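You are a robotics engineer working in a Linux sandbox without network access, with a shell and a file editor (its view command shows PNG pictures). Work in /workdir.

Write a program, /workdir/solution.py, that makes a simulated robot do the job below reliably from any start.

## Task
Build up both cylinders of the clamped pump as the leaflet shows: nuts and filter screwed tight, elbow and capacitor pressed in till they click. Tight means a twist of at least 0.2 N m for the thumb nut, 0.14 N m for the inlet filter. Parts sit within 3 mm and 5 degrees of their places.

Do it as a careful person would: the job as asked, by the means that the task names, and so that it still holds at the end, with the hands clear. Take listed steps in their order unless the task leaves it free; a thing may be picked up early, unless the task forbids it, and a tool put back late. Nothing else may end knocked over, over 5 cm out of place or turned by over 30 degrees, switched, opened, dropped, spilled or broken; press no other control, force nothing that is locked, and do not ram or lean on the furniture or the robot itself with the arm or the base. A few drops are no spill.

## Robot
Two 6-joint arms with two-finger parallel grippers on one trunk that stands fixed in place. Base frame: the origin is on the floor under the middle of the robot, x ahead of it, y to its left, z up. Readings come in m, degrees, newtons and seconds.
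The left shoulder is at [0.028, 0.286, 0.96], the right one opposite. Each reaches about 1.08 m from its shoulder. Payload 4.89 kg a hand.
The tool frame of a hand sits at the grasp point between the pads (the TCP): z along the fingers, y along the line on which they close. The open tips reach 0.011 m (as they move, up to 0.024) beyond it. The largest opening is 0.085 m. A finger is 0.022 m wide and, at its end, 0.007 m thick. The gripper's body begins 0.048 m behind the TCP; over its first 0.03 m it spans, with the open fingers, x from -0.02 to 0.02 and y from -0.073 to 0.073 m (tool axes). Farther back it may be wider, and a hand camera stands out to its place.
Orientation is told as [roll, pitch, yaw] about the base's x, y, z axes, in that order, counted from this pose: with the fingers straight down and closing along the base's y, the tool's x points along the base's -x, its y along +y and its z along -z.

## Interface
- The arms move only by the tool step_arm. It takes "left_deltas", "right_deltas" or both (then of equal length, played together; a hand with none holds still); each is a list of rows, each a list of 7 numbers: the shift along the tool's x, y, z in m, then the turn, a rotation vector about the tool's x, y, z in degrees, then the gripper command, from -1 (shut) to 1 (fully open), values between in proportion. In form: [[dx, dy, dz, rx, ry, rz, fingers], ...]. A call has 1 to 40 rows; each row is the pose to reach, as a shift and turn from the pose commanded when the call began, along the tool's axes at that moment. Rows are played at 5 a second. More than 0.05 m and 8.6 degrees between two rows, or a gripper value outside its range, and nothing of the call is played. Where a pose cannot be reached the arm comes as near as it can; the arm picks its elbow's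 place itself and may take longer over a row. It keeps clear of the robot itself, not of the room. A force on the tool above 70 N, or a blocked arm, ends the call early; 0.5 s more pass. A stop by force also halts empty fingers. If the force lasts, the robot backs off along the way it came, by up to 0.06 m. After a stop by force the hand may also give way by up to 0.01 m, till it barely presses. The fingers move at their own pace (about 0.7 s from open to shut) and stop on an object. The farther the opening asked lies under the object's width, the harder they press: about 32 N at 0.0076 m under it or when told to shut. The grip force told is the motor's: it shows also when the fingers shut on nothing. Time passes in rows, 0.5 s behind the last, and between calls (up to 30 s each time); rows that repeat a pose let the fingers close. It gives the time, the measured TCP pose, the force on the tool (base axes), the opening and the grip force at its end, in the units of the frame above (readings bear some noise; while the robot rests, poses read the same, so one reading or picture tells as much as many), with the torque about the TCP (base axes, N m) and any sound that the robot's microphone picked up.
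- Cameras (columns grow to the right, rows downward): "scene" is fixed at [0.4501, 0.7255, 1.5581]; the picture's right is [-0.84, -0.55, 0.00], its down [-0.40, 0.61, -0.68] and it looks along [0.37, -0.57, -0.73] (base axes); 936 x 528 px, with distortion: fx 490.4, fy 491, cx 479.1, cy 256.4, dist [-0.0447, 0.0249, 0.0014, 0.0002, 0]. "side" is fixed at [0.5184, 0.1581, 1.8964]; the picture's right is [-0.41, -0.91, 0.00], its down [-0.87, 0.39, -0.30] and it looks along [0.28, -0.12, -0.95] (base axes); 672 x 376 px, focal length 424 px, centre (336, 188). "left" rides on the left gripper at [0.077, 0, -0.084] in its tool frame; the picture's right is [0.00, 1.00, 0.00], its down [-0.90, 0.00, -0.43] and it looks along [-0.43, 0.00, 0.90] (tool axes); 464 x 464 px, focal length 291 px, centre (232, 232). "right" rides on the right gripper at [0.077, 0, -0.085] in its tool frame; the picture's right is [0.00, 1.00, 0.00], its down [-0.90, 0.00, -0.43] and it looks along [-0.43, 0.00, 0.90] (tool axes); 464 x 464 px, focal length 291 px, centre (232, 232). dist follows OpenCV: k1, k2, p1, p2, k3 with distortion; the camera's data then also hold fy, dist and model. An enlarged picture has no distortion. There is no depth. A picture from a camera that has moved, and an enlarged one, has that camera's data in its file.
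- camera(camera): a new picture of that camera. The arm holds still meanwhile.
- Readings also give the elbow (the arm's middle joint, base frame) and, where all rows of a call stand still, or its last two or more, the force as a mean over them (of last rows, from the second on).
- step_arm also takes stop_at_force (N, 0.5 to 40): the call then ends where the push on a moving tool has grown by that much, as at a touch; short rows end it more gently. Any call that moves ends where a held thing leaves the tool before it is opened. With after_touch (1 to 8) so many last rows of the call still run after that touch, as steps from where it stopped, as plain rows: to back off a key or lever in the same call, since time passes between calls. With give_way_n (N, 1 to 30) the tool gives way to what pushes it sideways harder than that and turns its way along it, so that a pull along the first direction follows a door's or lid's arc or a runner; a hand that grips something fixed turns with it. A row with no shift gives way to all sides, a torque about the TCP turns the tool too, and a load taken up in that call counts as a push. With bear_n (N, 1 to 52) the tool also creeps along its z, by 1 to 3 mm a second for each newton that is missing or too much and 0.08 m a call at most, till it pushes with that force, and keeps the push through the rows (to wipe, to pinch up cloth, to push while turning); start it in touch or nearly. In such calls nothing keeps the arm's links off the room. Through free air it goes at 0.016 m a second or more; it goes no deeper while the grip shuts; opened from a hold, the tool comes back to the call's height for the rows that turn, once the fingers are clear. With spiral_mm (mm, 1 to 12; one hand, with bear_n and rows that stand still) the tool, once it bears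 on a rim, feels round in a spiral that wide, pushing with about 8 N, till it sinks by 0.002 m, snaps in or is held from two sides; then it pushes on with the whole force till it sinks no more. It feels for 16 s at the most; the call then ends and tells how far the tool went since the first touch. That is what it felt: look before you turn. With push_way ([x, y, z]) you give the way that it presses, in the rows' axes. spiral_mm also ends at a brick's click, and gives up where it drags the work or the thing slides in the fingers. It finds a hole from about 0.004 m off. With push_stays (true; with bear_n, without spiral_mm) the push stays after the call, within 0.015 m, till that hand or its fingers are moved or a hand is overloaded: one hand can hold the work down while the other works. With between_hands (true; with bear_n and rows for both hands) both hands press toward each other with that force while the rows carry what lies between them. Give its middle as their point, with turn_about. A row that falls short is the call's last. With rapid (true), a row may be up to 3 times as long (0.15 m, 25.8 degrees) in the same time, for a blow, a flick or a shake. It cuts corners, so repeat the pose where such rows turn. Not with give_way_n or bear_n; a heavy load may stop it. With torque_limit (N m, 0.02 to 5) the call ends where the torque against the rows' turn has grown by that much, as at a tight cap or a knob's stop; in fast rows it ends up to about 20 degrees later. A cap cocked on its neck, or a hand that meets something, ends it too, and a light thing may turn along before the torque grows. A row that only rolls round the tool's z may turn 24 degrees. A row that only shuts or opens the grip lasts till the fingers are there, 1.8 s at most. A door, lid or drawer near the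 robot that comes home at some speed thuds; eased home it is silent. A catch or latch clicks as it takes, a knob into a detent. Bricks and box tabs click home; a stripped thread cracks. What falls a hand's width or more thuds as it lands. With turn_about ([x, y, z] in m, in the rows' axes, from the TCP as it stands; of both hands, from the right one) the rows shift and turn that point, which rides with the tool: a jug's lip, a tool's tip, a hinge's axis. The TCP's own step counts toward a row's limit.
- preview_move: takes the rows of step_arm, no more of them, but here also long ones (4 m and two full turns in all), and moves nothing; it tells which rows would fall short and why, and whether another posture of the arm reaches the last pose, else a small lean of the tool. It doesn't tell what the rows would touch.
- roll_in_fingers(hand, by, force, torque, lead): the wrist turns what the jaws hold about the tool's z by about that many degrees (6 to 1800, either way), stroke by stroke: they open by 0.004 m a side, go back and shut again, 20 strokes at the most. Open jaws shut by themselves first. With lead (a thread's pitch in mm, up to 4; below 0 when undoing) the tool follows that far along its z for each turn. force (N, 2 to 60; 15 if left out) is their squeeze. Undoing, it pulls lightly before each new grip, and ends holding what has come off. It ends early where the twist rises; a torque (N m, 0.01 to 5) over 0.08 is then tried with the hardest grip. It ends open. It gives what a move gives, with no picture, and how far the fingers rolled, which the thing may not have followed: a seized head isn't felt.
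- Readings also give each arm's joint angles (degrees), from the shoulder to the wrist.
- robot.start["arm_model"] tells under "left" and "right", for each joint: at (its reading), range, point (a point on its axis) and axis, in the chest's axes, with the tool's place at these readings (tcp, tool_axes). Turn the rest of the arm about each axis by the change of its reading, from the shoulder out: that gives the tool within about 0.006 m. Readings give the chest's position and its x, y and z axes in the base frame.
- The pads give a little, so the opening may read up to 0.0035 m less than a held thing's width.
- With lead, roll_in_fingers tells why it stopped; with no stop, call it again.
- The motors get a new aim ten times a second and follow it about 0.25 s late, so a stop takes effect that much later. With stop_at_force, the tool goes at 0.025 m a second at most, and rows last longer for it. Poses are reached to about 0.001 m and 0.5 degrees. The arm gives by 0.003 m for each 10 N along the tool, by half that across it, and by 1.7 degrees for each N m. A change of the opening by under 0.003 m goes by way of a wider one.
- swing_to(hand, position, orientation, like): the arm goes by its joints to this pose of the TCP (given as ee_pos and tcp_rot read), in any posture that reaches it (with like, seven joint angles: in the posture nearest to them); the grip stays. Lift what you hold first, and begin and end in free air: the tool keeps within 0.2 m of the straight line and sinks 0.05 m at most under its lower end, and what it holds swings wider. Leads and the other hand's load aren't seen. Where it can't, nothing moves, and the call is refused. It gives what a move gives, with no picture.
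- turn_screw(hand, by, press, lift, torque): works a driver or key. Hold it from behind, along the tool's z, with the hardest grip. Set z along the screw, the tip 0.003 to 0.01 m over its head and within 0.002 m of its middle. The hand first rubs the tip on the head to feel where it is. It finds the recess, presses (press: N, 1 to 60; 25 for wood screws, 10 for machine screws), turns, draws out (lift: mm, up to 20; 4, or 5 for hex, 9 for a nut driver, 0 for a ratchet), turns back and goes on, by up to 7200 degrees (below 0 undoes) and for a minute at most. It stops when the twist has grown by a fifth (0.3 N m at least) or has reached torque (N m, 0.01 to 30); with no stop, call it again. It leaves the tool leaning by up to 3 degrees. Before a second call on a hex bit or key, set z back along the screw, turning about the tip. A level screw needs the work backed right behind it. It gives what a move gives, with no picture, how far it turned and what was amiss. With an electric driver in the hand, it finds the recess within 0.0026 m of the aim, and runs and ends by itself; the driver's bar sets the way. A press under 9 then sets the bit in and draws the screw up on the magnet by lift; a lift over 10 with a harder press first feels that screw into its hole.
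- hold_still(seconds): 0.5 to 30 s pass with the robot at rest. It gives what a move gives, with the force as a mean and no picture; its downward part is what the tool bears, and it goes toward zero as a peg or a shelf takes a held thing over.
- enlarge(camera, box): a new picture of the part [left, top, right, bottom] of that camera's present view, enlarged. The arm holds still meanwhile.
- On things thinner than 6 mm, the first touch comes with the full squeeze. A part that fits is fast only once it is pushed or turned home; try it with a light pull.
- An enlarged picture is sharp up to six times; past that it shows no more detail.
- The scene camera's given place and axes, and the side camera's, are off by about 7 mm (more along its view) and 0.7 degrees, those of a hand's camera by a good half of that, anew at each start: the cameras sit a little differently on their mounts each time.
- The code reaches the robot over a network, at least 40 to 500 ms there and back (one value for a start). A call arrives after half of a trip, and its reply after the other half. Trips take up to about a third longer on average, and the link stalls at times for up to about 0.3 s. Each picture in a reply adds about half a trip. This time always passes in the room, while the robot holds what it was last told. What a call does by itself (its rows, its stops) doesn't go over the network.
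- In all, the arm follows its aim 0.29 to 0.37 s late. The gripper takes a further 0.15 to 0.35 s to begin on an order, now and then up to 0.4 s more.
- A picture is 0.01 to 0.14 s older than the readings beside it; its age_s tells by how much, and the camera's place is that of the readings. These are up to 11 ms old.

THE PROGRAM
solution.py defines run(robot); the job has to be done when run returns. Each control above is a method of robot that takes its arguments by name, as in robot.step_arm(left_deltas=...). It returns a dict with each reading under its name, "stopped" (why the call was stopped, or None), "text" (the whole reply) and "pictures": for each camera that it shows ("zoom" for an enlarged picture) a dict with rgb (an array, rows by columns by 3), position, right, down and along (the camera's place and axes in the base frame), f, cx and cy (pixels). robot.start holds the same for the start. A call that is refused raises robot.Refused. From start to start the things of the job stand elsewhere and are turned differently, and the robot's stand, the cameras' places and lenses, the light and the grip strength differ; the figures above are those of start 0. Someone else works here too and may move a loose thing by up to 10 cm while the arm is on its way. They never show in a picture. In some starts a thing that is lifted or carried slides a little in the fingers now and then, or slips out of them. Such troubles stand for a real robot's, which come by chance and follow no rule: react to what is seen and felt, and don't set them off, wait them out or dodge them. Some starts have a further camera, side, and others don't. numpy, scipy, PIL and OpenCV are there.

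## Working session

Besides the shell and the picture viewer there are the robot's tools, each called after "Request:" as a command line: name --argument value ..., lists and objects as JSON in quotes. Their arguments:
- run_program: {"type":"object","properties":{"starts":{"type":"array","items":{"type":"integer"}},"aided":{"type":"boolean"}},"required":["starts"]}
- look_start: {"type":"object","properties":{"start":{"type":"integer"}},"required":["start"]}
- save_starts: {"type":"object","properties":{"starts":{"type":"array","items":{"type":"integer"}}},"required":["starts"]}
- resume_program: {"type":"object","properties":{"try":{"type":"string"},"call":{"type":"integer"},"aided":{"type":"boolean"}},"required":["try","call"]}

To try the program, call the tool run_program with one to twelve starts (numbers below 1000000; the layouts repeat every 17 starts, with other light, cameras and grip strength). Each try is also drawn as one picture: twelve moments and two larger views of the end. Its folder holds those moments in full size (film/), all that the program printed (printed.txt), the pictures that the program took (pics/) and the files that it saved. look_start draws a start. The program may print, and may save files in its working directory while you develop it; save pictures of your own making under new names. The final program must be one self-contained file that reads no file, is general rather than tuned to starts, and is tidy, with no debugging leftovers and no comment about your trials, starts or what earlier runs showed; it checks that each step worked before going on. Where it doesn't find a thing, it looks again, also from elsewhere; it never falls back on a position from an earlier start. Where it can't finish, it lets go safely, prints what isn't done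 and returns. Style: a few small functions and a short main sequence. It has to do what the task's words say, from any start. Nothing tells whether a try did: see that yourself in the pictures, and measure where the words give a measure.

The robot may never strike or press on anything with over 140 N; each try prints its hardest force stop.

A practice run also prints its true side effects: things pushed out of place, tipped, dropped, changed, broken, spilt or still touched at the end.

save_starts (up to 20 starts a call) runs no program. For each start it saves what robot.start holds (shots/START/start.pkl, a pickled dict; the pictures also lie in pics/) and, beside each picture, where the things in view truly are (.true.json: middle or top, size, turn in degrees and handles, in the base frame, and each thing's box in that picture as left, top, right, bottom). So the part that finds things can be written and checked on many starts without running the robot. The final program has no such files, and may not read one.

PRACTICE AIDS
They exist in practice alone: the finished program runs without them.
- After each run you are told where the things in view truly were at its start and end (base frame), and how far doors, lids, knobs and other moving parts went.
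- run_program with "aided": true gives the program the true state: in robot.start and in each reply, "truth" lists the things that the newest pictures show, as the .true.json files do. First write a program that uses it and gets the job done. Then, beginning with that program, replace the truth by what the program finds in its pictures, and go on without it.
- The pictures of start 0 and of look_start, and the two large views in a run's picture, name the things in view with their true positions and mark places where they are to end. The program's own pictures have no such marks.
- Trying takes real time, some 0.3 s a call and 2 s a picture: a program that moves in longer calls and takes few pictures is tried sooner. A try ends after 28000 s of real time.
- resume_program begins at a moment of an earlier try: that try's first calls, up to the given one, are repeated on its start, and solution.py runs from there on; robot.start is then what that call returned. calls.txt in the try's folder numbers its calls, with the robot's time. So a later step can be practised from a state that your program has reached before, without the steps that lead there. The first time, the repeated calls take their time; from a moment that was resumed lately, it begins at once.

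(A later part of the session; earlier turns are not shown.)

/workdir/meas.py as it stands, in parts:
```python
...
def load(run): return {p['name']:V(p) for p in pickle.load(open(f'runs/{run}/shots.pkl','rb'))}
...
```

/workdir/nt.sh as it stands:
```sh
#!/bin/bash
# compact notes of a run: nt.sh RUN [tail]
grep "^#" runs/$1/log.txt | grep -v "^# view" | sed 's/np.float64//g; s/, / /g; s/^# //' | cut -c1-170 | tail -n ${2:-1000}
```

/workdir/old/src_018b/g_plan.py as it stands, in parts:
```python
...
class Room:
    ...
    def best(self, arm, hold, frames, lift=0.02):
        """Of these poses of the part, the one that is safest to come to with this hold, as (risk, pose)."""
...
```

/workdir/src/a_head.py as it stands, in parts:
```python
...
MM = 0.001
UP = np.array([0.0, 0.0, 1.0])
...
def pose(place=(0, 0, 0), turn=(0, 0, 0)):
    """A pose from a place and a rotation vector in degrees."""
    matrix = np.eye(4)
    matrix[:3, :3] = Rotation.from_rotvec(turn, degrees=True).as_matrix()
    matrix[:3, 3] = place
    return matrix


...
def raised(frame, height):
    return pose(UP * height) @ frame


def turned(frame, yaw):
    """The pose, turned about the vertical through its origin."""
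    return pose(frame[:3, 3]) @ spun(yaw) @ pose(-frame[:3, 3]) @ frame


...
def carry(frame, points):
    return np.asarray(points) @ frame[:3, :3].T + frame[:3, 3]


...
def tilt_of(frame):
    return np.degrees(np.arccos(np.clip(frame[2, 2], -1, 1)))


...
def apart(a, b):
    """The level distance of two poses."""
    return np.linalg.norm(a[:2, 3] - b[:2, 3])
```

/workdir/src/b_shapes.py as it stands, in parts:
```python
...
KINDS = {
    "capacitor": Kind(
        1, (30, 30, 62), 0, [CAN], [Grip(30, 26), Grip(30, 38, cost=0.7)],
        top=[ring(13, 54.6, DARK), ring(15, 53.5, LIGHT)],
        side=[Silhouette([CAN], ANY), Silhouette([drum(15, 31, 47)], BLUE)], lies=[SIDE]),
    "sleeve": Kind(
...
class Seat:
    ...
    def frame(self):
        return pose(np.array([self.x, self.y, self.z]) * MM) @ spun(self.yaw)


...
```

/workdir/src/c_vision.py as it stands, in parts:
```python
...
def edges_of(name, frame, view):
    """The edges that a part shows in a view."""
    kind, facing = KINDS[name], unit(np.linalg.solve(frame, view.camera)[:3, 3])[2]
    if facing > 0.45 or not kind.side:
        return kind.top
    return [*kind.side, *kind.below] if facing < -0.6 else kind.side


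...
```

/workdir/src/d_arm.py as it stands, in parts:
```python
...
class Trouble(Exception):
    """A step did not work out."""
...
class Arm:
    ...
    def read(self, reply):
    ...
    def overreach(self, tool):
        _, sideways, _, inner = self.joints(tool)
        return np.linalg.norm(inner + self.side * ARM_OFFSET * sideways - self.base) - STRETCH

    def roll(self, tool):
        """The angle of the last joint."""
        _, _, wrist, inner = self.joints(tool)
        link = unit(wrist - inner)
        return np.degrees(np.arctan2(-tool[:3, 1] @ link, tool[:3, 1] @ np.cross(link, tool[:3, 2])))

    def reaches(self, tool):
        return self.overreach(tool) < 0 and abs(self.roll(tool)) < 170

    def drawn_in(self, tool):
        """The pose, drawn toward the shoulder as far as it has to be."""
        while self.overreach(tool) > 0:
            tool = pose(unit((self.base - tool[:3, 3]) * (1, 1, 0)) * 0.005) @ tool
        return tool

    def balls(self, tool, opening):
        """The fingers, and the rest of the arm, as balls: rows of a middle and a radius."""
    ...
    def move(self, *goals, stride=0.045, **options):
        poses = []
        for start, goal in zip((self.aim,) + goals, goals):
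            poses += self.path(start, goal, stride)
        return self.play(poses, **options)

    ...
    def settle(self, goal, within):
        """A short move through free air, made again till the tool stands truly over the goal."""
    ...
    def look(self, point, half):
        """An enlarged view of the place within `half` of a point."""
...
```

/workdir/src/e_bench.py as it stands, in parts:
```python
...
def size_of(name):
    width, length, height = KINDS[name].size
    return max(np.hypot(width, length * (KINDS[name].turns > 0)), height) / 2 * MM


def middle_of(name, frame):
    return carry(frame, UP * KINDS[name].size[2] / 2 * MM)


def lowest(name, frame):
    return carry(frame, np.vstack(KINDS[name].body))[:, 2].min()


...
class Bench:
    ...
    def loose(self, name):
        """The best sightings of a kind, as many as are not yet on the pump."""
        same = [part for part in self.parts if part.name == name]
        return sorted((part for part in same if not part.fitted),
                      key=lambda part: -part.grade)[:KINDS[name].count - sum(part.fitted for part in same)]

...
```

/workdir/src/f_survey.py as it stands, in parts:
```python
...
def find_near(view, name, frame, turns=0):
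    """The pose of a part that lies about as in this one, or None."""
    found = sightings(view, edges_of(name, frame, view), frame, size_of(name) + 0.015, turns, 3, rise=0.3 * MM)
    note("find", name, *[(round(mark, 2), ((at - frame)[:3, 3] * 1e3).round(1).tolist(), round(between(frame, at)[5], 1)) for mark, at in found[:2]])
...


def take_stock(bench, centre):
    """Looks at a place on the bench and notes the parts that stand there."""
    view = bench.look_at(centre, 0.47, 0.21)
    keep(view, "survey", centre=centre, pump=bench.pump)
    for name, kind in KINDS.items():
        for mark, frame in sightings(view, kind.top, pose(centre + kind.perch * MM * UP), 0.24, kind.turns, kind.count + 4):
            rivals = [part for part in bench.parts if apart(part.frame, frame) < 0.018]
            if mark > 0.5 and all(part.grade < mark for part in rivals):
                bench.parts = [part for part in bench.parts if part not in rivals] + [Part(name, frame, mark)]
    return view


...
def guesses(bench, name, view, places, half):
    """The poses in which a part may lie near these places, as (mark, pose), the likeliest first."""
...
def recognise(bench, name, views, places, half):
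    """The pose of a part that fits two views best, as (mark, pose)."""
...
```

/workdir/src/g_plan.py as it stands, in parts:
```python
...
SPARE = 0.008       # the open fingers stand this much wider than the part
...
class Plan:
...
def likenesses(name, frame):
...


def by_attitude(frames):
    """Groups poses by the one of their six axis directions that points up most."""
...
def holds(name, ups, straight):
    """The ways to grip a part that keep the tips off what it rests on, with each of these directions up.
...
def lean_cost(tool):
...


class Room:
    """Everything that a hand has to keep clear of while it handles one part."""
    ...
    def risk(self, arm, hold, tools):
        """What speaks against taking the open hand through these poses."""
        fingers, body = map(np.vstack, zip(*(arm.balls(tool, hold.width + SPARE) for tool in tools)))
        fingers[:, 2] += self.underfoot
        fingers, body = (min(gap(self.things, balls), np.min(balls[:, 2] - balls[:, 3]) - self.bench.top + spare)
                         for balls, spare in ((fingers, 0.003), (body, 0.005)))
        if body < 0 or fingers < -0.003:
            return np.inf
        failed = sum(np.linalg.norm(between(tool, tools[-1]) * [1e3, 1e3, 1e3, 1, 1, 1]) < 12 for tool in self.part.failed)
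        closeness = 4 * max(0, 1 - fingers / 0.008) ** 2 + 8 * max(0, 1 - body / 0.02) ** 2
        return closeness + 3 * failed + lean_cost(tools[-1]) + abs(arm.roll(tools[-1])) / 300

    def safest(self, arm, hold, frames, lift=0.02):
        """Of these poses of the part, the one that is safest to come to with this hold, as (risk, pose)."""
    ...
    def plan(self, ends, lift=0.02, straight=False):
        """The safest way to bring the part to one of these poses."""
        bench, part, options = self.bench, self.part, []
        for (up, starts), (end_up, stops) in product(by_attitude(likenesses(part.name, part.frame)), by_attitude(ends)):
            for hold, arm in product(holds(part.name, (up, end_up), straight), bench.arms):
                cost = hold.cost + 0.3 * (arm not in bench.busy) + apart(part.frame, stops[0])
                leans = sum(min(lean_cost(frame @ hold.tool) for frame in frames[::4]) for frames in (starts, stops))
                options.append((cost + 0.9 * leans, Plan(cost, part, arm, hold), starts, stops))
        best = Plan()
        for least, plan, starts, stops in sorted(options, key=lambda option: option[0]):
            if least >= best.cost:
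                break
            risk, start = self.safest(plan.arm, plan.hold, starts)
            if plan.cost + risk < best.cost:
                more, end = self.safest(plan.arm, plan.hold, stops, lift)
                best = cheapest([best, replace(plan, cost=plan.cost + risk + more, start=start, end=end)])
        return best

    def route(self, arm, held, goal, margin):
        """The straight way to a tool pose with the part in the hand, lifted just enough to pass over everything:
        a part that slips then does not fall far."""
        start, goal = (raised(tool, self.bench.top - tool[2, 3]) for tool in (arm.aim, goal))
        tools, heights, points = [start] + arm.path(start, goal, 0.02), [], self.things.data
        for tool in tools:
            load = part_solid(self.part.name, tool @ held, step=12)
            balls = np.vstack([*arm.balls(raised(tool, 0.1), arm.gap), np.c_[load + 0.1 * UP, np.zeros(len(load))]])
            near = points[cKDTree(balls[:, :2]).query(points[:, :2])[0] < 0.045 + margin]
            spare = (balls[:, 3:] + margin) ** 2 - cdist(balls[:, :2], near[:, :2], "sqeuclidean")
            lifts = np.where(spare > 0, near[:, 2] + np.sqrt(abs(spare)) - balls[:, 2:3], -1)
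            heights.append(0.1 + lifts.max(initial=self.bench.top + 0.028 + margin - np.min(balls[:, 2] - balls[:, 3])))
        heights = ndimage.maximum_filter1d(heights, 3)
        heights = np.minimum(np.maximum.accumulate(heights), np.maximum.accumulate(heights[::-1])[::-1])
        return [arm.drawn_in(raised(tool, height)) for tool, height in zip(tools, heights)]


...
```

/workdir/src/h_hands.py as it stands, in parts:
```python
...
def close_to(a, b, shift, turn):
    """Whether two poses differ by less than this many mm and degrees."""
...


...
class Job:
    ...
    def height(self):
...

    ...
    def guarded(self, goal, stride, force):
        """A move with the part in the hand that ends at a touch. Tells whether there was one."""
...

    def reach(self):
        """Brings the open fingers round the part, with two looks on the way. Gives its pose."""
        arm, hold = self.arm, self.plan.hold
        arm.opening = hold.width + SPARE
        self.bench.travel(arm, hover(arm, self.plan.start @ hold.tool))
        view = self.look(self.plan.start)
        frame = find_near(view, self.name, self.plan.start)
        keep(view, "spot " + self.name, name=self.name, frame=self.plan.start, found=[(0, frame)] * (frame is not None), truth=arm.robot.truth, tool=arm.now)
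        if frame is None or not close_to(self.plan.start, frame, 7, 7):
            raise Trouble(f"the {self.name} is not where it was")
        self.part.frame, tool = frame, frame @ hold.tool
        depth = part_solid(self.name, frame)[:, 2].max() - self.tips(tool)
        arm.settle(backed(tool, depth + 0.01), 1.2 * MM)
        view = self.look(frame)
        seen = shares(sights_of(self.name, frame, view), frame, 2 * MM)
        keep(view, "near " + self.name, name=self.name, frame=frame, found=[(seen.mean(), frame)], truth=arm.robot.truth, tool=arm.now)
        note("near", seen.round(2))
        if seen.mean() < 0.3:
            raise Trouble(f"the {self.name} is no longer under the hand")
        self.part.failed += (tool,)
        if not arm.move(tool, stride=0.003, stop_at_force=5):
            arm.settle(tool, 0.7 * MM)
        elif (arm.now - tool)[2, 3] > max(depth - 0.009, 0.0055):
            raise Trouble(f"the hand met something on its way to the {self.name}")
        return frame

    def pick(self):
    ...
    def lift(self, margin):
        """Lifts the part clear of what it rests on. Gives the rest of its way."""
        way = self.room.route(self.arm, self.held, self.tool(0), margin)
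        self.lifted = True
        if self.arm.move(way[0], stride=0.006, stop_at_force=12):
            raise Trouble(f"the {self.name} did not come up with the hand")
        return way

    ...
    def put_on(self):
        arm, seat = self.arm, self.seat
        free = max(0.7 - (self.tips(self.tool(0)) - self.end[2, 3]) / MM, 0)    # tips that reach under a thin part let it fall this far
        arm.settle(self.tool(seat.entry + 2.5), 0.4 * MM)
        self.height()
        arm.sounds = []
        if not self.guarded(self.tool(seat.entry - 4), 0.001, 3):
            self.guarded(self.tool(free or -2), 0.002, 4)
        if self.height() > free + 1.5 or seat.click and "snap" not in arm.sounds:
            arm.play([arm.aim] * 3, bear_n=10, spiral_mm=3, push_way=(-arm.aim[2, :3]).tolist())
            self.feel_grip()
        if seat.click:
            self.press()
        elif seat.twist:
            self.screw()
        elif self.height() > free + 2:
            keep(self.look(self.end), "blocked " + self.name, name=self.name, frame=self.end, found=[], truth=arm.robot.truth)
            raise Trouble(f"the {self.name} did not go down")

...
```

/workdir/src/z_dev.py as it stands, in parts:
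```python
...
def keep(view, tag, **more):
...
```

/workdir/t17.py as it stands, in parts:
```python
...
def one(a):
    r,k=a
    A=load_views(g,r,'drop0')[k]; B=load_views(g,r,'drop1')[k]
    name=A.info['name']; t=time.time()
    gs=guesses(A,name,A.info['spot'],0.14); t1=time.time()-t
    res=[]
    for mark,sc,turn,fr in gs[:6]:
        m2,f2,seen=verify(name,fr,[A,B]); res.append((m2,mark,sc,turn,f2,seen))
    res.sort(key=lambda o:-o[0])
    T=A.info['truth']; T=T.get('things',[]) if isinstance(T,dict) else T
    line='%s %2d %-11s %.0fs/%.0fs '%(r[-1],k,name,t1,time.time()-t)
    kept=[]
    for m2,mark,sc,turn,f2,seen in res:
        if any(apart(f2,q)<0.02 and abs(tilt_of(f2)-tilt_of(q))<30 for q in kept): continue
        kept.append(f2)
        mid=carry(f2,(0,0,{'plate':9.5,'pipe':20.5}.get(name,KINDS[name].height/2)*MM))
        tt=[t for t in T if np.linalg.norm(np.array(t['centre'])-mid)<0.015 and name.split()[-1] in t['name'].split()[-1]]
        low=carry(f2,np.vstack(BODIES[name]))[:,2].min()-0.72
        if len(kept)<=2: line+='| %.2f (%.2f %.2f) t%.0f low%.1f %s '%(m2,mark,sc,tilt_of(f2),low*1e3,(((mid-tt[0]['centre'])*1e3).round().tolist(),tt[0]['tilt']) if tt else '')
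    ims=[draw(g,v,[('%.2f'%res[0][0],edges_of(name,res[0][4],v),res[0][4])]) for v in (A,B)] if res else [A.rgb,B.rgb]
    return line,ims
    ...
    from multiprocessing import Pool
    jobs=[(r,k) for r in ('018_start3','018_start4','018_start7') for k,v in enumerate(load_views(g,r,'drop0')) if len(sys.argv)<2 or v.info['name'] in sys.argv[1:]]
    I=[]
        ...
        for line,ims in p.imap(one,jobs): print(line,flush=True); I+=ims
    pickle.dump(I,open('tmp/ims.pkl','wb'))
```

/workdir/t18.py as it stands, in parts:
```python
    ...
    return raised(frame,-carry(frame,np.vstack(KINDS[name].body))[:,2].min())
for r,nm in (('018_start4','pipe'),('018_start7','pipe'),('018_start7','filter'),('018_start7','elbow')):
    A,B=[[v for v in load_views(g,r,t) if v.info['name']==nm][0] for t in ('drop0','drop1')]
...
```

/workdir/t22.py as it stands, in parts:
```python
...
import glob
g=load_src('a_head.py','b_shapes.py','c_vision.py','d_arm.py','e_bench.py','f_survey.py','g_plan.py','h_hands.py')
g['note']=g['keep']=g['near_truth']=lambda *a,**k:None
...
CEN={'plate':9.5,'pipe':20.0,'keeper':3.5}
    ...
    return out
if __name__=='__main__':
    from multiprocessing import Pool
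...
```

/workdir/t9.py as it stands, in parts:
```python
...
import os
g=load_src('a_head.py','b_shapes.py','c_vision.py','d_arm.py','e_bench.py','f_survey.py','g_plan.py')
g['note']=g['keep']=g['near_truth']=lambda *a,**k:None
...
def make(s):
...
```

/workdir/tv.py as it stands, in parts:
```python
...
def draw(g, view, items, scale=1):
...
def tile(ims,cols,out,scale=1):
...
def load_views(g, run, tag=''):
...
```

```bash
cd /workdir && sed -n 1,140p old/src_017/g_plan.py; grep -n "elbow" old/src_017/b_shapes.py -A3
```

```text
# ---------------------------------------------------------------- choosing a grip

SPARE = 0.008       # the open fingers stand this much wider than the part
HOVER = 0.09


@dataclass
class Hold:
    tool: np.ndarray        # the tool's pose in the part's frame
    width: float
    cost: float


@dataclass
class Plan:
    cost: float
    part: Part
    arm: Arm
    hold: Hold
    start: np.ndarray       # the part's pose where it is picked up
    end: np.ndarray         # the part's pose where it is let go
    seat: Seat = None       # none for a stop on the bench


def holds(name, upright=False):
    """The ways to grip a part. A hand that leans reaches farther."""
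    kind = KINDS[name]
    ways = [(kind.width, 0, 90), (kind.width, 0, -90)][:1 + (kind.turns == 360)]
    ways += [(30, 7, 0), (30, 7, 180)] if name == "elbow" else []
    tilts = [0] if upright else range(-42, 43, 7)
    rolls = range(-40, 41, 10) if name == "pipe" else [0]
    for (width, middle, yaw), tilt, roll in product(ways, tilts, rolls):
        height = kind.tips + 6 * np.cos(np.radians(tilt)) + 11 * abs(np.sin(np.radians(tilt)))
        pads = pose((0, middle * MM, height * MM), (0, roll, 0)) @ spun(yaw) @ DOWN @ pose(turn=(0, tilt, 0))
        yield Hold(pads @ pose((0, 0, 6 * MM - tip_reach(width * MM))), width * MM, (tilt ** 2 + roll ** 2) / 400 + middle / 7)


def likenesses(frame, name):
    return [frame @ spun(yaw) for yaw in range(0, 360, KINDS[name].turns or 15)]


def hover(arm, tool):
    return arm.drawn_in(raised(tool, HOVER))


class Room:
    """Everything that a hand has to keep clear of while it handles one part."""

    def __init__(self, bench, part, more=()):
        self.bench, self.part = bench, part
        self.underfoot = (8 - min(KINDS[part.name].tips, 2)) * MM
        others = [other for other in bench.known() if other is not part] + list(more)
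        self.points = cKDTree(np.vstack([bench.scenery] + [part_solid(other) for other in others]))

    def gaps(self, arm, hold, tools):
        """How near the fingers, and the rest of the arm, come to anything but what lies under the tips."""
        fingers, body = map(np.vstack, zip(*(arm.balls(tool, hold.width + SPARE) for tool in tools)))
        fingers[:, 2] += self.underfoot
        gaps = [np.min(self.points.query(balls[:, :3], distance_upper_bound=0.075)[0] - balls[:, 3]) for balls in (fingers, body)]
        return gaps[0], min(gaps[1], np.min(body[:, 2] - body[:, 3]) - self.bench.top)

    def risk(self, arm, hold, tools):
        fingers, body = self.gaps(arm, hold, tools)
        failed = sum(np.linalg.norm(between(tool, tools[-1]) * [1e3, 1e3, 1e3, 1, 1, 1]) < 12 for tool in self.part.failed)
        return 4 * max(0, 1 - fingers / 0.008) ** 2 + 8 * max(0, 1 - body / 0.02) ** 2 + 3 * failed + abs(arm.roll(tools[-1])) / 300

    def best(self, arm, hold, frames, lift=0.02):
        """Of these poses of the part, the one that is safest to come to with this hold, as (risk, pose)."""
        options = [(self.risk(arm, hold, [frame @ hold.tool]), k) for k, frame in enumerate(frames)
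                   if arm.reaches(raised(frame @ hold.tool, lift))]
        best = (np.inf, None)
        for least, k in sorted(options):
            if least >= best[0]:
                break
            tool = frames[k] @ hold.tool
            way = arm.path(self.bench.above(arm, tool), hover(arm, tool), 0.04) + arm.path(hover(arm, tool), tool, 0.03)
            risk = self.risk(arm, hold, way)
            best = (risk, frames[k]) if risk < best[0] else best
        return best

    def grips(self, upright=False):
        """The ways to pick the part up, as plans without an end, the safest first."""
        plans = []
        for arm, hold in product(self.bench.arms, holds(self.part.name, upright)):
            risk, start = self.best(arm, hold, likenesses(self.part.frame, self.part.name))
            plans.append(Plan(risk + hold.cost + 0.3 * (arm not in self.bench.busy), self.part, arm, hold, start, None))
        return sorted((plan for plan in plans if plan.start is not None), key=lambda plan: plan.cost)

    def complete(self, grips, ends, lift=0.02):
        """The safest of these plans, ending at one of these poses."""
        best = Plan(np.inf, *[None] * 5)
        for plan in grips:
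            if plan.cost < best.cost:
                risk, end = self.best(plan.arm, plan.hold, ends, lift)
                best = min(best, replace(plan, cost=plan.cost + risk, end=end), key=lambda plan: plan.cost)
        return best


def free_spots(bench, part, arm):
    """A few bare places on the bench, far from other things, that this arm reaches from straight above."""
    others = [part_solid(other) for other in bench.known() if other is not part] + [pump_solid(bench.pump)]
    spots = bench.bare[::7]
    crowding = np.maximum(0, 0.11 - cKDTree(np.vstack(others)[:, :2]).query(spots[:, :2])[0])
    stretch = np.maximum(0, np.linalg.norm((spots - arm.base)[:, :2], axis=1) - 0.82)
    way = np.linalg.norm(spots - part.frame[:3, 3], axis=1)
    costs = 20 * crowding + 50 * stretch + way + 9 * (way < 0.04)
    for _ in range(3):
        spot = spots[np.argmin(costs)]
        costs[np.linalg.norm(spots - spot, axis=1) < 0.08] += 9
        yield spot


def to_bench(bench, part, seat, grips=None):
    """A plan that stands a part where it is easier to get at, turned about as it has to go on."""
    room, end = Room(bench, part), bench.pump @ seat.frame
    nearer = min(bench.arms, key=lambda arm: apart(pose(arm.base), end))
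    yaws = range(0, 360, 30) if KINDS[part.name].turns == 0 else [
        yaw_of(like) + more for like in likenesses(end, part.name) for more in (-50, 0, 50)]
    stops = [pose(spot) @ spun(yaw) for spot in free_spots(bench, part, nearer) for yaw in yaws]
    return room.complete(grips or room.grips(), stops)


def to_seat(bench, part, seat):
    room = Room(bench, part)
    ends = likenesses(bench.pump @ seat.frame, seat.name)
    return replace(room.complete(room.grips(upright=seat.twist > 0), ends, seat.entry * MM + 0.01), seat=seat)


def choose(bench, seat):
    """The safest way to bring a part to its seat, if need be by a stop on the bench."""
    def cost(plan):
        return plan.cost + 4 * (plan.seat is None)

    plans = [to_seat(bench, part, seat) for part in bench.loose(seat.name)]
    if all(plan.cost > 4 for plan in plans):
        plans += [to_bench(bench, part, seat) for part in bench.loose(seat.name)]
    if all(plan.cost == np.inf for plan in plans):
        raise Trouble(f"no {seat.name} is within reach")
    return min(plans, key=cost)

103:def elbow_edges():
104-    collar = np.vstack([ring(7, y, BLUE).points[:, (0, 2, 1)] for y in (19.8, 21.8)]) + 21 * MM * UP
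105-    return [oblong(15.2, 15.2, 1, 30, BRASS), Hull(collar, BLUE)]
106-
--
128:    "elbow": elbow_edges(),
129-    "pipe": pipe_edges(),
130-}
131-
--
156:    "elbow": Kind(1, 16, 45, 30, 360, 19),
157-    "filter": Kind(1, 32, 32, 47, 0, 26),
158-    "pipe": Kind(1, 12, 118, 41, 180, 27),
159-}
--
191:    Seat("elbow", 0, RIGHT - 14, 185, 180, 9, click=True),
192-    Seat("filter", 0, LEFT + 14, 185, 0, 9, twist=0.14),
193-    Seat("pipe", 0, 0, 181, 0, 9),
194-]
```

View /workdir/shots/12/pics/000_scene.png

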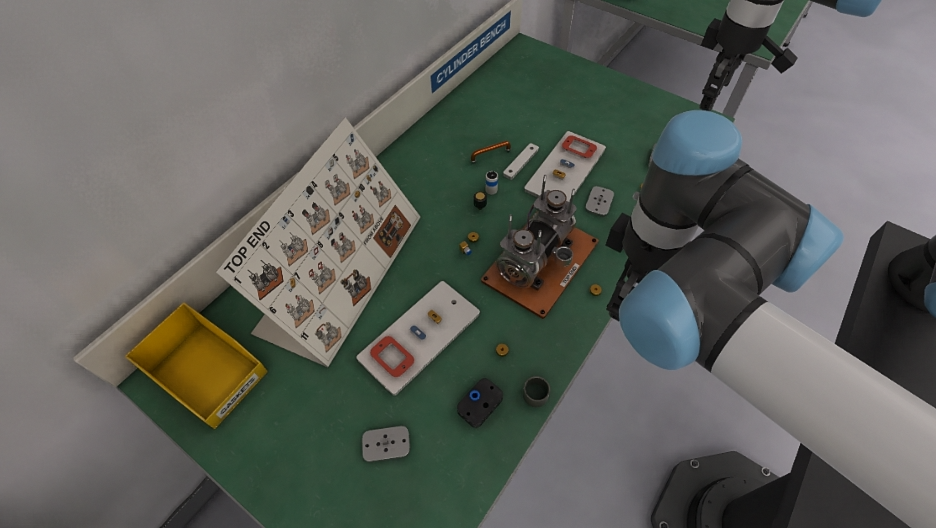

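```bash
cd /workdir && cat > t25.py <<'EOF'
from t9 import *
np.set_printoptions(suppress=True,linewidth=200,precision=0)
s,name=12,'elbow'
b=make(s); p=b.loose(name)[0]; room=Room(b,p); inv=np.linalg.inv(b.pump)
for hold in holds(name,np.array([UP,UP]),False):
    for arm in b.arms:
        tool=p.frame@hold.tool
        if 180-tilt_of(tool)>46: continue
        if arm.overreach(raised(tool,0.02))>0.02: continue
        f,bd=arm.balls(tool,hold.width+SPARE)
        d,k=room.things.query(bd[:,:3]); j=np.argmin(d-bd[:,3])
        if (d-bd[:,3])[j]<-0.012: continue
        print(arm.name,'w%d'%(hold.width*1e3),'c',hold.cost,'lean %.0f'%(180-tilt_of(tool)),'over %.0f'%(arm.overreach(raised(tool,0.02))*1e3),'roll %.0f'%arm.roll(tool),'gap %.0f'%((d-bd[:,3])[j]*1e3),'ball',carry(np.linalg.inv(tool),bd[j,:3])*1e3,bd[j,3],'thing',carry(inv,room.things.data[k[j]])*1e3)
EOF
OMP_NUM_THREADS=1 python t25.py | sed 's/np.float64//g'
```

```text
left w16 c 0.0 lean 7 over 7 roll 179 gap 27 ball [-49.  12. -97.] 0.007 thing [ 43.  89. 122.]
left w16 c 0.0 lean 15 over -25 roll 179 gap 13 ball [ -49.   12. -110.] 0.007 thing [ 43.  94. 122.]
left w16 c 0.0 lean 22 over -53 roll 179 gap -2 ball [ -49.   12. -110.] 0.007 thing [ 43.  94. 122.]
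right w16 c 0.0 lean 22 over 1 roll 142 gap -7 ball [ -79.   62. -242.] 0.044 thing [-36.  68. 197.]
left w16 c 0.0 lean 30 over -78 roll 179 gap -6 ball [-49.  12. -97.] 0.007 thing [ 41.  98. 100.]
left w16 c 0.0 lean 37 over -97 roll 179 gap -10 ball [   0.   -0. -135.] 0.039 thing [ 43.  94. 122.]
left w16 c 0.0 lean 37 over -97 roll -1 gap -10 ball [   0.    0. -135.] 0.039 thing [ 43.  94. 122.]
left w16 c 0.0 lean 30 over -78 roll -1 gap -11 ball [ 80.   0. -94.] 0.021 thing [ 22. 108.  81.]
left w16 c 0.0 lean 15 over -25 roll -1 gap -11 ball [ 80.   0. -94.] 0.021 thing [ 36. 108. 100.]
left w16 c 0.0 lean 7 over 7 roll -1 gap -4 ball [ 80.   0. -94.] 0.021 thing [ 43.  94. 122.]
left w16 c 0.5 lean 7 over 7 roll 179 gap 28 ball [-49.  12. -84.] 0.007 thing [ 43.  89. 122.]
left w16 c 0.5 lean 15 over -24 roll 179 gap 14 ball [-49.  12. -97.] 0.007 thing [ 43.  94. 122.]
left w16 c 0.5 lean 22 over -53 roll 179 gap 1 ball [ -49.   12. -110.] 0.007 thing [ 43.  94. 122.]
right w16 c 0.5 lean 22 over 1 roll 142 gap -2 ball [ -94.   74. -242.] 0.044 thing [-37.  65. 197.]
left w16 c 0.5 lean 30 over -78 roll 179 gap -4 ball [-49.  12. -84.] 0.007 thing [46. 98. 95.]
left w16 c 0.5 lean 37 over -98 roll 179 gap -9 ball [ -23.   13. -108.] 0.013000000000000001 thing [ 43.  94. 117.]
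left w16 c 0.5 lean 37 over -98 roll -1 gap -9 ball [ 80.   0. -94.] 0.021 thing [ 12. 108.  71.]
left w16 c 0.5 lean 30 over -78 roll -1 gap -11 ball [ 80.   0. -94.] 0.021 thing [ 22. 108.  86.]
left w16 c 0.5 lean 15 over -24 roll -1 gap -5 ball [ 80.  -0. -94.] 0.021 thing [ 36. 108. 100.]
left w16 c 0.5 lean 7 over 7 roll -1 gap -3 ball [ 80.   0. -94.] 0.021 thing [ 43.  94. 122.]
right w30 c 1 lean 15 over 16 roll -124 gap 14 ball [-106.  -49. -255.] 0.044 thing [ 36. -68. 197.]
right w30 c 1 lean 22 over -5 roll -124 gap -1 ball [ -80.  -67. -252.] 0.044 thing [ 31. -66. 197.]
right w30 c 1 lean 22 over -5 roll 56 gap -1 ball [  80.   67. -252.] 0.044 thing [ 31. -66. 197.]
right w30 c 1 lean 15 over 16 roll 56 gap 14 ball [ 106.   49. -255.] 0.044 thing [ 36. -68. 197.]
```

```bash
cd /workdir && cat > sub.py <<'EOF'
def sub(path, old, new):
    path='/workdir/src/'+path if '/' not in path else path
    s=open(path).read(); assert s.count(old)==1,(path,s.count(old),old); open(path,'w').write(s.replace(old,new))
EOF
python - <<'EOF'
from sub import sub
sub('f_survey.py','if mark > 0.5 and all(part.grade < mark','if mark > 0.44 and all(part.grade < mark')
sub('d_arm.py','abs(self.roll(tool)) < 170','abs(self.roll(tool)) < 172')
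sub('g_plan.py','if body < 0 or fingers < -0.003:','if min(body, fingers) < -0.003:')
sub('g_plan.py','''        """The safest way to bring the part to one of these poses."""
        bench, part, options = self.bench, self.part, []
        for (up, starts), (end_up, stops) in product(by_attitude(likenesses(part.name, part.frame)), by_attitude(ends)):
            for hold, arm in product(holds(part.name, (up, end_up), straight), bench.arms):
                cost = hold.cost + 0.3 * (arm not in bench.busy) + apart(part.frame, stops[0])
                leans = sum(min(lean_cost(frame @ hold.tool) for frame in frames[::4]) for frames in (starts, stops))
                options.append((cost + 0.9 * leans, Plan(cost, part, arm, hold), starts, stops))
''','''        """The safest way to bring the part to one of these poses. Where the wrist cannot turn far enough,
        the fingers may come a little askew, and turn the part as they close."""
        bench, part, options = self.bench, self.part, []
        skews = [0] if KINDS[part.name].perch or straight else [0, 9, -9]
        for (up, starts), (end_up, stops) in product(by_attitude(likenesses(part.name, part.frame)), by_attitude(ends)):
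            for hold in holds(part.name, (up, end_up), straight):
                leans = sum(min(lean_cost(frame @ hold.tool) for frame in frames[::4]) for frames in (starts, stops))
                for arm, skew in product(bench.arms, skews):
                    cost = hold.cost + 0.3 * (arm not in bench.busy) + apart(part.frame, stops[0]) + abs(skew) / 3
                    options.append((cost + 0.9 * leans, Plan(cost, part, arm, hold), skew, starts, stops))
''')
sub('g_plan.py','''        for least, plan, starts, stops in sorted(options, key=lambda option: option[0]):
            if least >= best.cost:
                break
            risk, start = self.safest(plan.arm, plan.hold, starts)
''','''        for least, plan, skew, starts, stops in sorted(options, key=lambda option: option[0]):
            if least >= best.cost:
                break
            risk, start = self.safest(plan.arm, plan.hold, [turned(frame, skew) for frame in starts])
''')
sub('g_plan.py','heights = ndimage.maximum_filter1d(heights, 3)','heights = ndimage.maximum_filter1d(heights, 5)')
sub('g_plan.py',"# the part's pose where it is picked up","# the part's pose as the fingers close on it")
sub('h_hands.py','''        """Brings the open fingers round the part, with two looks on the way. Gives its pose."""
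        arm, hold = self.arm, self.plan.hold
''','''        """Brings the open fingers round the part, with two looks on the way. Gives its pose as they close on it."""
        arm, hold, known = self.arm, self.plan.hold, self.part.frame
''')
sub('h_hands.py','''        view = self.look(self.plan.start)
        frame = find_near(view, self.name, self.plan.start)
        keep(view, "spot " + self.name, name=self.name, frame=self.plan.start, found=[(0, frame)] * (frame is not None), truth=arm.robot.truth, tool=arm.now)
        if frame is None or not close_to(self.plan.start, frame, 7, 7):
            raise Trouble(f"the {self.name} is not where it was")
        self.part.frame, tool = frame, frame @ hold.tool
''','''        view = self.look(known)
        frame = find_near(view, self.name, known)
        keep(view, "spot " + self.name, name=self.name, frame=known, found=[(0, frame)] * (frame is not None), truth=arm.robot.truth, tool=arm.now)
        if frame is None or not close_to(known, frame, 8, 8):
            raise Trouble(f"the {self.name} is not where it was")
        self.part.frame, start = frame, frame @ np.linalg.solve(known, self.plan.start)
        tool = start @ hold.tool
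''')
sub('h_hands.py','''            raise Trouble(f"the hand met something on its way to the {self.name}")
        return frame
''','''            raise Trouble(f"the hand met something on its way to the {self.name}")
        return start
''')
sub('h_hands.py','''        way = self.room.route(self.arm, self.held, self.tool(0), margin)
        self.lifted = True
        if self.arm.move(way[0], stride=0.006, stop_at_force=12):
''','''        arm, self.lifted = self.arm, True
        way = self.room.route(arm, self.held, self.tool(0), margin)
        rise = [arm.drawn_in(raised(arm.aim, height)) for height in np.linspace(0, (way[0] - arm.aim)[2, 3], 5)[1:]]
        if arm.move(*rise, stride=0.006, stop_at_force=12):
''')
sub('h_hands.py','''        arm.settle(self.tool(seat.entry + 2.5), 0.4 * MM)
''','''        arm.settle(self.tool(self.height()), 1.5 * MM)
        if self.guarded(self.tool(seat.entry + 2.5), 0.005, 6):
            raise Trouble(f"the {self.name} met something over its seat")
        arm.settle(self.tool(seat.entry + 2.5), 0.4 * MM)
''')
EOF
rm tmp/parts*.pkl; sed -i 's/odd=up\[2\]>70 or.*/odd=False/' t10.py; OMP_NUM_THREADS=1 timeout 570 python t9.py | sed 's/np.float64//g' | cut -c1-200
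```

```text
0 20 [] extra []
1 20 [('pipe', (0.57))] extra [('reed', (0.64))]
2 20 [] extra []
3 20 [('elbow', (0.75))] extra []
4 20 [] extra []
5 20 [] extra [('reed', (0.61))]
6 20 [] extra []
7 20 [('elbow', (0.69))] extra []
8 20 [] extra []
9 20 [] extra [('reed', (0.69))]
10 20 [('pipe', (0.49))] extra []
11 20 [] extra [('elbow', (0.63))]
12 20 [] extra []
13 20 [('elbow', (0.79))] extra [('reed', (0.72)), ('reed', (0.66))]
14 20 [] extra []
15 20 [('elbow', (0.74))] extra []
16 20 [('sleeve', (0.58))] extra []
```

```bash
cd /workdir && OMP_NUM_THREADS=1 timeout 570 python t10.py 10 12 5 14 15 16
```

```text
10 46s nut* l c7.1 t30 w25; elbow r c5.6 t23 w16; filter* r c7.0 t30 w32; pipe r c4.2 t36 w11
12 41s EARLY filter* r c6.5 t15 w32; EARLY nut* r c8.4 t37 w25; EARLY elbow* l c9.3 t15 w16
5 59s EARLY nut* r c9.3 t37 w25; sleeve l c3.3 t15 w50; nut r c2.6 t0 w25; nut* l c12.6 t53 w25; filter* l c12.7 t53 w32
14 51s EARLY elbow* r c10.1 t37 w16; sleeve r c2.8 t15 w50; reed l c4.5 t30 w14; gasket l c3.1 t30 w56; nut r c2.9 t0 w25; pipe r c3.7 t33 w11
15 54s EARLY nut* r c9.3 t7 w25; reed l c4.5 t30 w14; gasket l c3.1 t30 w56; nut r c2.6 t0 w25; nut* l c5.2 t15 w25; filter r c4.6 t0 w32
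16 66s EARLY nut* r c8.9 t15 w25; sleeve* r c6.8 t30 w50; gasket r c2.8 t30 w56; nut* r c4.3 t8 w25
```

```bash
cd /workdir && cat > t27.py <<'EOF'
from t22 import *
class B: pass
def one(a):
    r,k=a
    A=load_views(g,r,'drop0')[k]; Bv=load_views(g,r,'drop1')[k]
    name=A.info['name']; t=time.time()
    b=B(); b.top=0.72; b.known=lambda:[]
    spot=np.r_[A.info['spot'][:2],0.72]
    gs=guesses(b,name,A,[spot,spot+0.018*UP],0.14); t1=time.time()-t
    T=A.info['truth']; T=T.get('things',[]) if isinstance(T,dict) else T
    line='%s %2d %-11s '%(r[-1],k,name); seen=[]; best=(0,None)
    for m,guess in gs[:3]:
        mid=middle_of(name,guess)
        if m<0.4 or any(np.linalg.norm(mid-o)<0.02 for o in seen): continue
        seen.append(mid)
        places=[np.r_[mid[:2],max(lowest(name,guess)+rise,0.72)] for rise in (-0.008,0.008)]
        m2,f=recognise(b,name,[A,Bv],places,size_of(name)+0.035)
        if f is None: line+='| none'; continue
        c=carry(f,(0,0,CEN.get(name,KINDS[name].size[2]/2)*MM))
        tt=[q for q in T if np.linalg.norm(np.array(q['centre'])-c)<0.02 and name.split()[-1] in q['name'].split()[-1]]
        line+='| %.2f->%.2f t%.0f low%.1f %s '%(m,m2,tilt_of(f),(lowest(name,f)-0.72)*1e3,(((c-tt[0]['centre'])*1e3).round().tolist(),tt[0]['tilt']) if tt else '')
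        best=max(best,(m2,f),key=lambda x:x[0])
        if m2>0.72: break
    ims=[draw(g,v,[('%s %.2f'%(name,best[0]),edges_of(name,best[1],v),best[1])] if best[0] else []) for v in (A,)]
    return line+' %.0fs/%.0fs'%(t1,time.time()-t),ims
if __name__=='__main__':
    from multiprocessing import Pool
    jobs=[(r,k) for r in ('018_start3','018_start4','018_start7') for k,v in enumerate(load_views(g,r,'drop0')) if len(sys.argv)<2 or v.info['name'] in sys.argv[1:]]
    I=[]
    with Pool(2) as p:
        for line,ims in p.imap(one,jobs): print(line,flush=True); I+=ims
    pickle.dump(I,open('tmp/ims.pkl','wb'))
EOF
OMP_NUM_THREADS=1 timeout 575 python t27.py
```

```text
3  0 capacitor   | 0.60->0.75 t90 low0.0   1s/8s
3  1 sleeve      | 0.92->1.07 t0 low0.0 ([-0.0, 0.0, 0.0], 0)  1s/6s
3  2 plate       | 1.00->1.08 t0 low0.0 ([-0.0, 0.0, -0.0], 0)  2s/10s
3  3 inlet head  | 1.00->1.12 t0 low0.0 ([-0.0, 0.0, 0.0], 0)  3s/15s
3  4 nut         | 1.00->1.08 t0 low-0.0 ([0.0, 0.0, -0.0], 0)  2s/9s
3  5 filter       2s/2s
3  6 elbow        6s/6s
3  7 keeper      | 1.00->1.01 t0 low0.0 ([-0.0, -0.0, 1.0], 0)  2s/7s
3  8 reed        | 1.00->1.12 t0 low-0.0 ([-0.0, 0.0, -1.0], 180)  1s/5s
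3  9 gasket      | 1.00->1.00 t18 low0.1 ([0.0, -1.0, -0.0], 17)  0s/5s
3 10 pipe        | 0.52->0.62 t94 low0.0 ([3.0, -1.0, -7.0], 125)  6s/43s
3 11 sleeve      | 0.90->0.87 t90 low-0.0 ([-1.0, 0.0, -0.0], 90)  1s/6s
3 12 plate       | 1.00->1.10 t0 low-0.0 ([-0.0, 0.0, -0.0], 0)  1s/9s
3 13 outlet head  2s/2s
3 14 nut         | 0.68->0.78 t180 low-0.0   2s/8s
3 15 keeper      | 1.00->0.99 t0 low0.0 ([0.0, -0.0, 1.0], 0)  1s/6s
4  0 capacitor   | 1.00->1.11 t0 low0.0   1s/7s
4  1 sleeve      | 0.98->1.09 t0 low-0.0 ([-1.0, -0.0, -0.0], 0)  1s/5s
4  2 plate        1s/1s
4  3 inlet head  | 0.98->1.10 t0 low-0.0 ([0.0, 0.0, -0.0], 0)  2s/10s
4  4 nut         | 1.00->1.08 t0 low0.0 ([0.0, 0.0, 0.0], 0)  1s/6s
4  5 filter      | 1.00->1.07 t0 low-0.0   1s/7s
4  6 elbow       | 0.64->0.45 t90 low0.0   3s/13s
4  7 keeper      | 1.00->1.00 t0 low0.0 ([-0.0, -1.0, 1.0], 0)  1s/5s
4  8 reed        | 1.00->0.91 t0 low0.8 ([-1.0, 0.0, 0.0], 0)  0s/3s
4  9 gasket       0s/0s
4 10 pipe        | 0.64->0.77 t94 low0.0 ([-0.0, 0.0, -0.0], 94)  3s/32s
4 11 sleeve      | 0.88->0.98 t0 low0.0 ([0.0, -0.0, 0.0], 0)  0s/4s
4 12 plate       | 0.99->1.08 t0 low0.0 ([-0.0, 0.0, -0.0], 0)  2s/8s
4 13 outlet head  2s/2s
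4 14 nut         | 1.00->1.09 t0 low-0.0   1s/8s
4 15 keeper      | 0.77->0.81 t0 low11.9 ([1.0, 0.0, 0.0], 0)  2s/7s
7  0 capacitor   | 0.62->0.57 t90 low-0.0   1s/8s
7  1 sleeve      | 1.00->1.10 t0 low0.0 ([-1.0, -0.0, 0.0], 0)  0s/5s
7  2 plate       | 1.00->0.99 t0 low-1.1 ([0.0, 1.0, -2.0], 0)  1s/9s
7  3 inlet head   2s/2s
7  4 nut         | 1.00->0.97 t0 low-0.5 ([-0.0, -0.0, -0.0], 0)  2s/7s
7  5 filter       2s/2s
7  6 elbow       | 0.65->0.60 t90 low0.0  | 0.49->0.59 t90 low0.0   4s/25s
7  7 keeper      | 0.87->0.89 t0 low-0.0 ([-0.0, 0.0, 0.0], 0)  1s/6s
7  8 reed        | 1.00->1.11 t0 low0.0 ([0.0, -0.0, -0.0], 180)  0s/4s
7  9 gasket      | 1.00->1.11 t0 low-0.0 ([-0.0, -0.0, 0.0], 180)  0s/4s
7 10 pipe        | 0.64->0.77 t94 low0.0 ([0.0, -0.0, -0.0], 94)  4s/32s
7 11 sleeve      | 1.00->1.08 t0 low0.0 ([-1.0, 0.0, 0.0], 0)  0s/4s
7 12 plate       | 1.00->1.02 t0 low0.3 ([-1.0, 0.0, -0.0], 0)  1s/8s
7 13 outlet head | 0.99->0.77 t0 low-0.0 ([0.0, -0.0, -0.0], 0)  2s/11s
7 14 nut         | 0.91->1.00 t32 low-0.6   1s/7s
7 15 keeper      | 0.86->0.82 t0 low1.6 ([-1.0, -0.0, 2.0], 0)  2s/5s
```

```bash
cd /workdir && python - <<'EOF'
from tv import *
I=pickle.load(open('tmp/ims.pkl','rb'))
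idx=[5,6,13,16+2,16+9,16+13,32+3,32+5,16+6,32+0,32+6,10]
tile([I[i] for i in idx],4,'tmp/v.png')
EOF
for r in 018_start3 018_start4 018_start7; do ./nt.sh $r | grep -E "DROP|TROUBLE" | grep -B1 -E "filter|elbow|head|plate|gasket" | cut -c1-110; done
```

```text
DROP sleeve lean 75 [([9.0 -0.0 17.0] 0)]
DROP plate lean 50 [([58.0 32.0 10.0] 0)]
TROUBLE the inlet head could not be lifted
DROP inlet head lean None [([7.0 -12.0 13.0] 0)]
DROP nut lean 0 [([-1.0 -1.0 6.0] 0)]
DROP filter lean 50 []
DROP elbow lean 50 []
--
DROP reed lean -50 [([66.0 -38.0 1.0] 180) ([-123.0 17.0 3.0] 0)]
DROP gasket lean 50 [([41.0 22.0 15.0] 17)]
--
DROP sleeve lean 75 [([49.0 -13.0 25.0] 90)]
DROP plate lean 50 [([82.0 9.0 10.0] 0)]
DROP outlet head lean 50 [([121.0 -38.0 22.0] 0) ([-4.0 114.0 43.0] 90)]
TROUBLE the right arm did not arrive (stopped in row 11 (right hand): the held thing left the tool; the comman
DROP plate lean None []
DROP inlet head lean 0 [([1.0 1.0 13.0] 0)]
DROP nut lean -75 [([5.0 -6.0 6.0] 0)]
DROP filter lean 0 []
DROP elbow lean 0 []
--
DROP reed lean -50 [([85.0 26.0 1.0] 0) ([-109.0 -116.0 3.0] 0)]
DROP gasket lean 0 [([-39.0 116.0 10.0] 162)]
--
DROP sleeve lean 0 [([-85.0 66.0 25.0] 90) ([-1.0 -1.0 17.0] 0)]
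DROP plate lean 50 [([55.0 -63.0 10.0] 0)]
DROP outlet head lean 75 []
DROP sleeve lean -75 [([13.0 3.0 17.0] 0)]
DROP plate lean -50 [([-4.0 -39.0 10.0] 0)]
DROP inlet head lean 50 [([140.0 83.0 22.0] 0) ([90.0 -106.0 24.0] 171)]
DROP nut lean 0 [([-1.0 -1.0 6.0] 0)]
DROP filter lean -75 []
TROUBLE the fingers closed to 0.000 m on the elbow
DROP elbow lean None []
--
DROP reed lean -75 [([69.0 -43.0 1.0] 180)]
DROP gasket lean 0 [([-4.0 40.0 1.0] 180)]
--
DROP sleeve lean 0 [([-0.0 -1.0 17.0] 0)]
DROP plate lean 50 [([32.0 19.0 10.0] 0)]
DROP outlet head lean -75 [([42.0 15.0 13.0] 0)]
```

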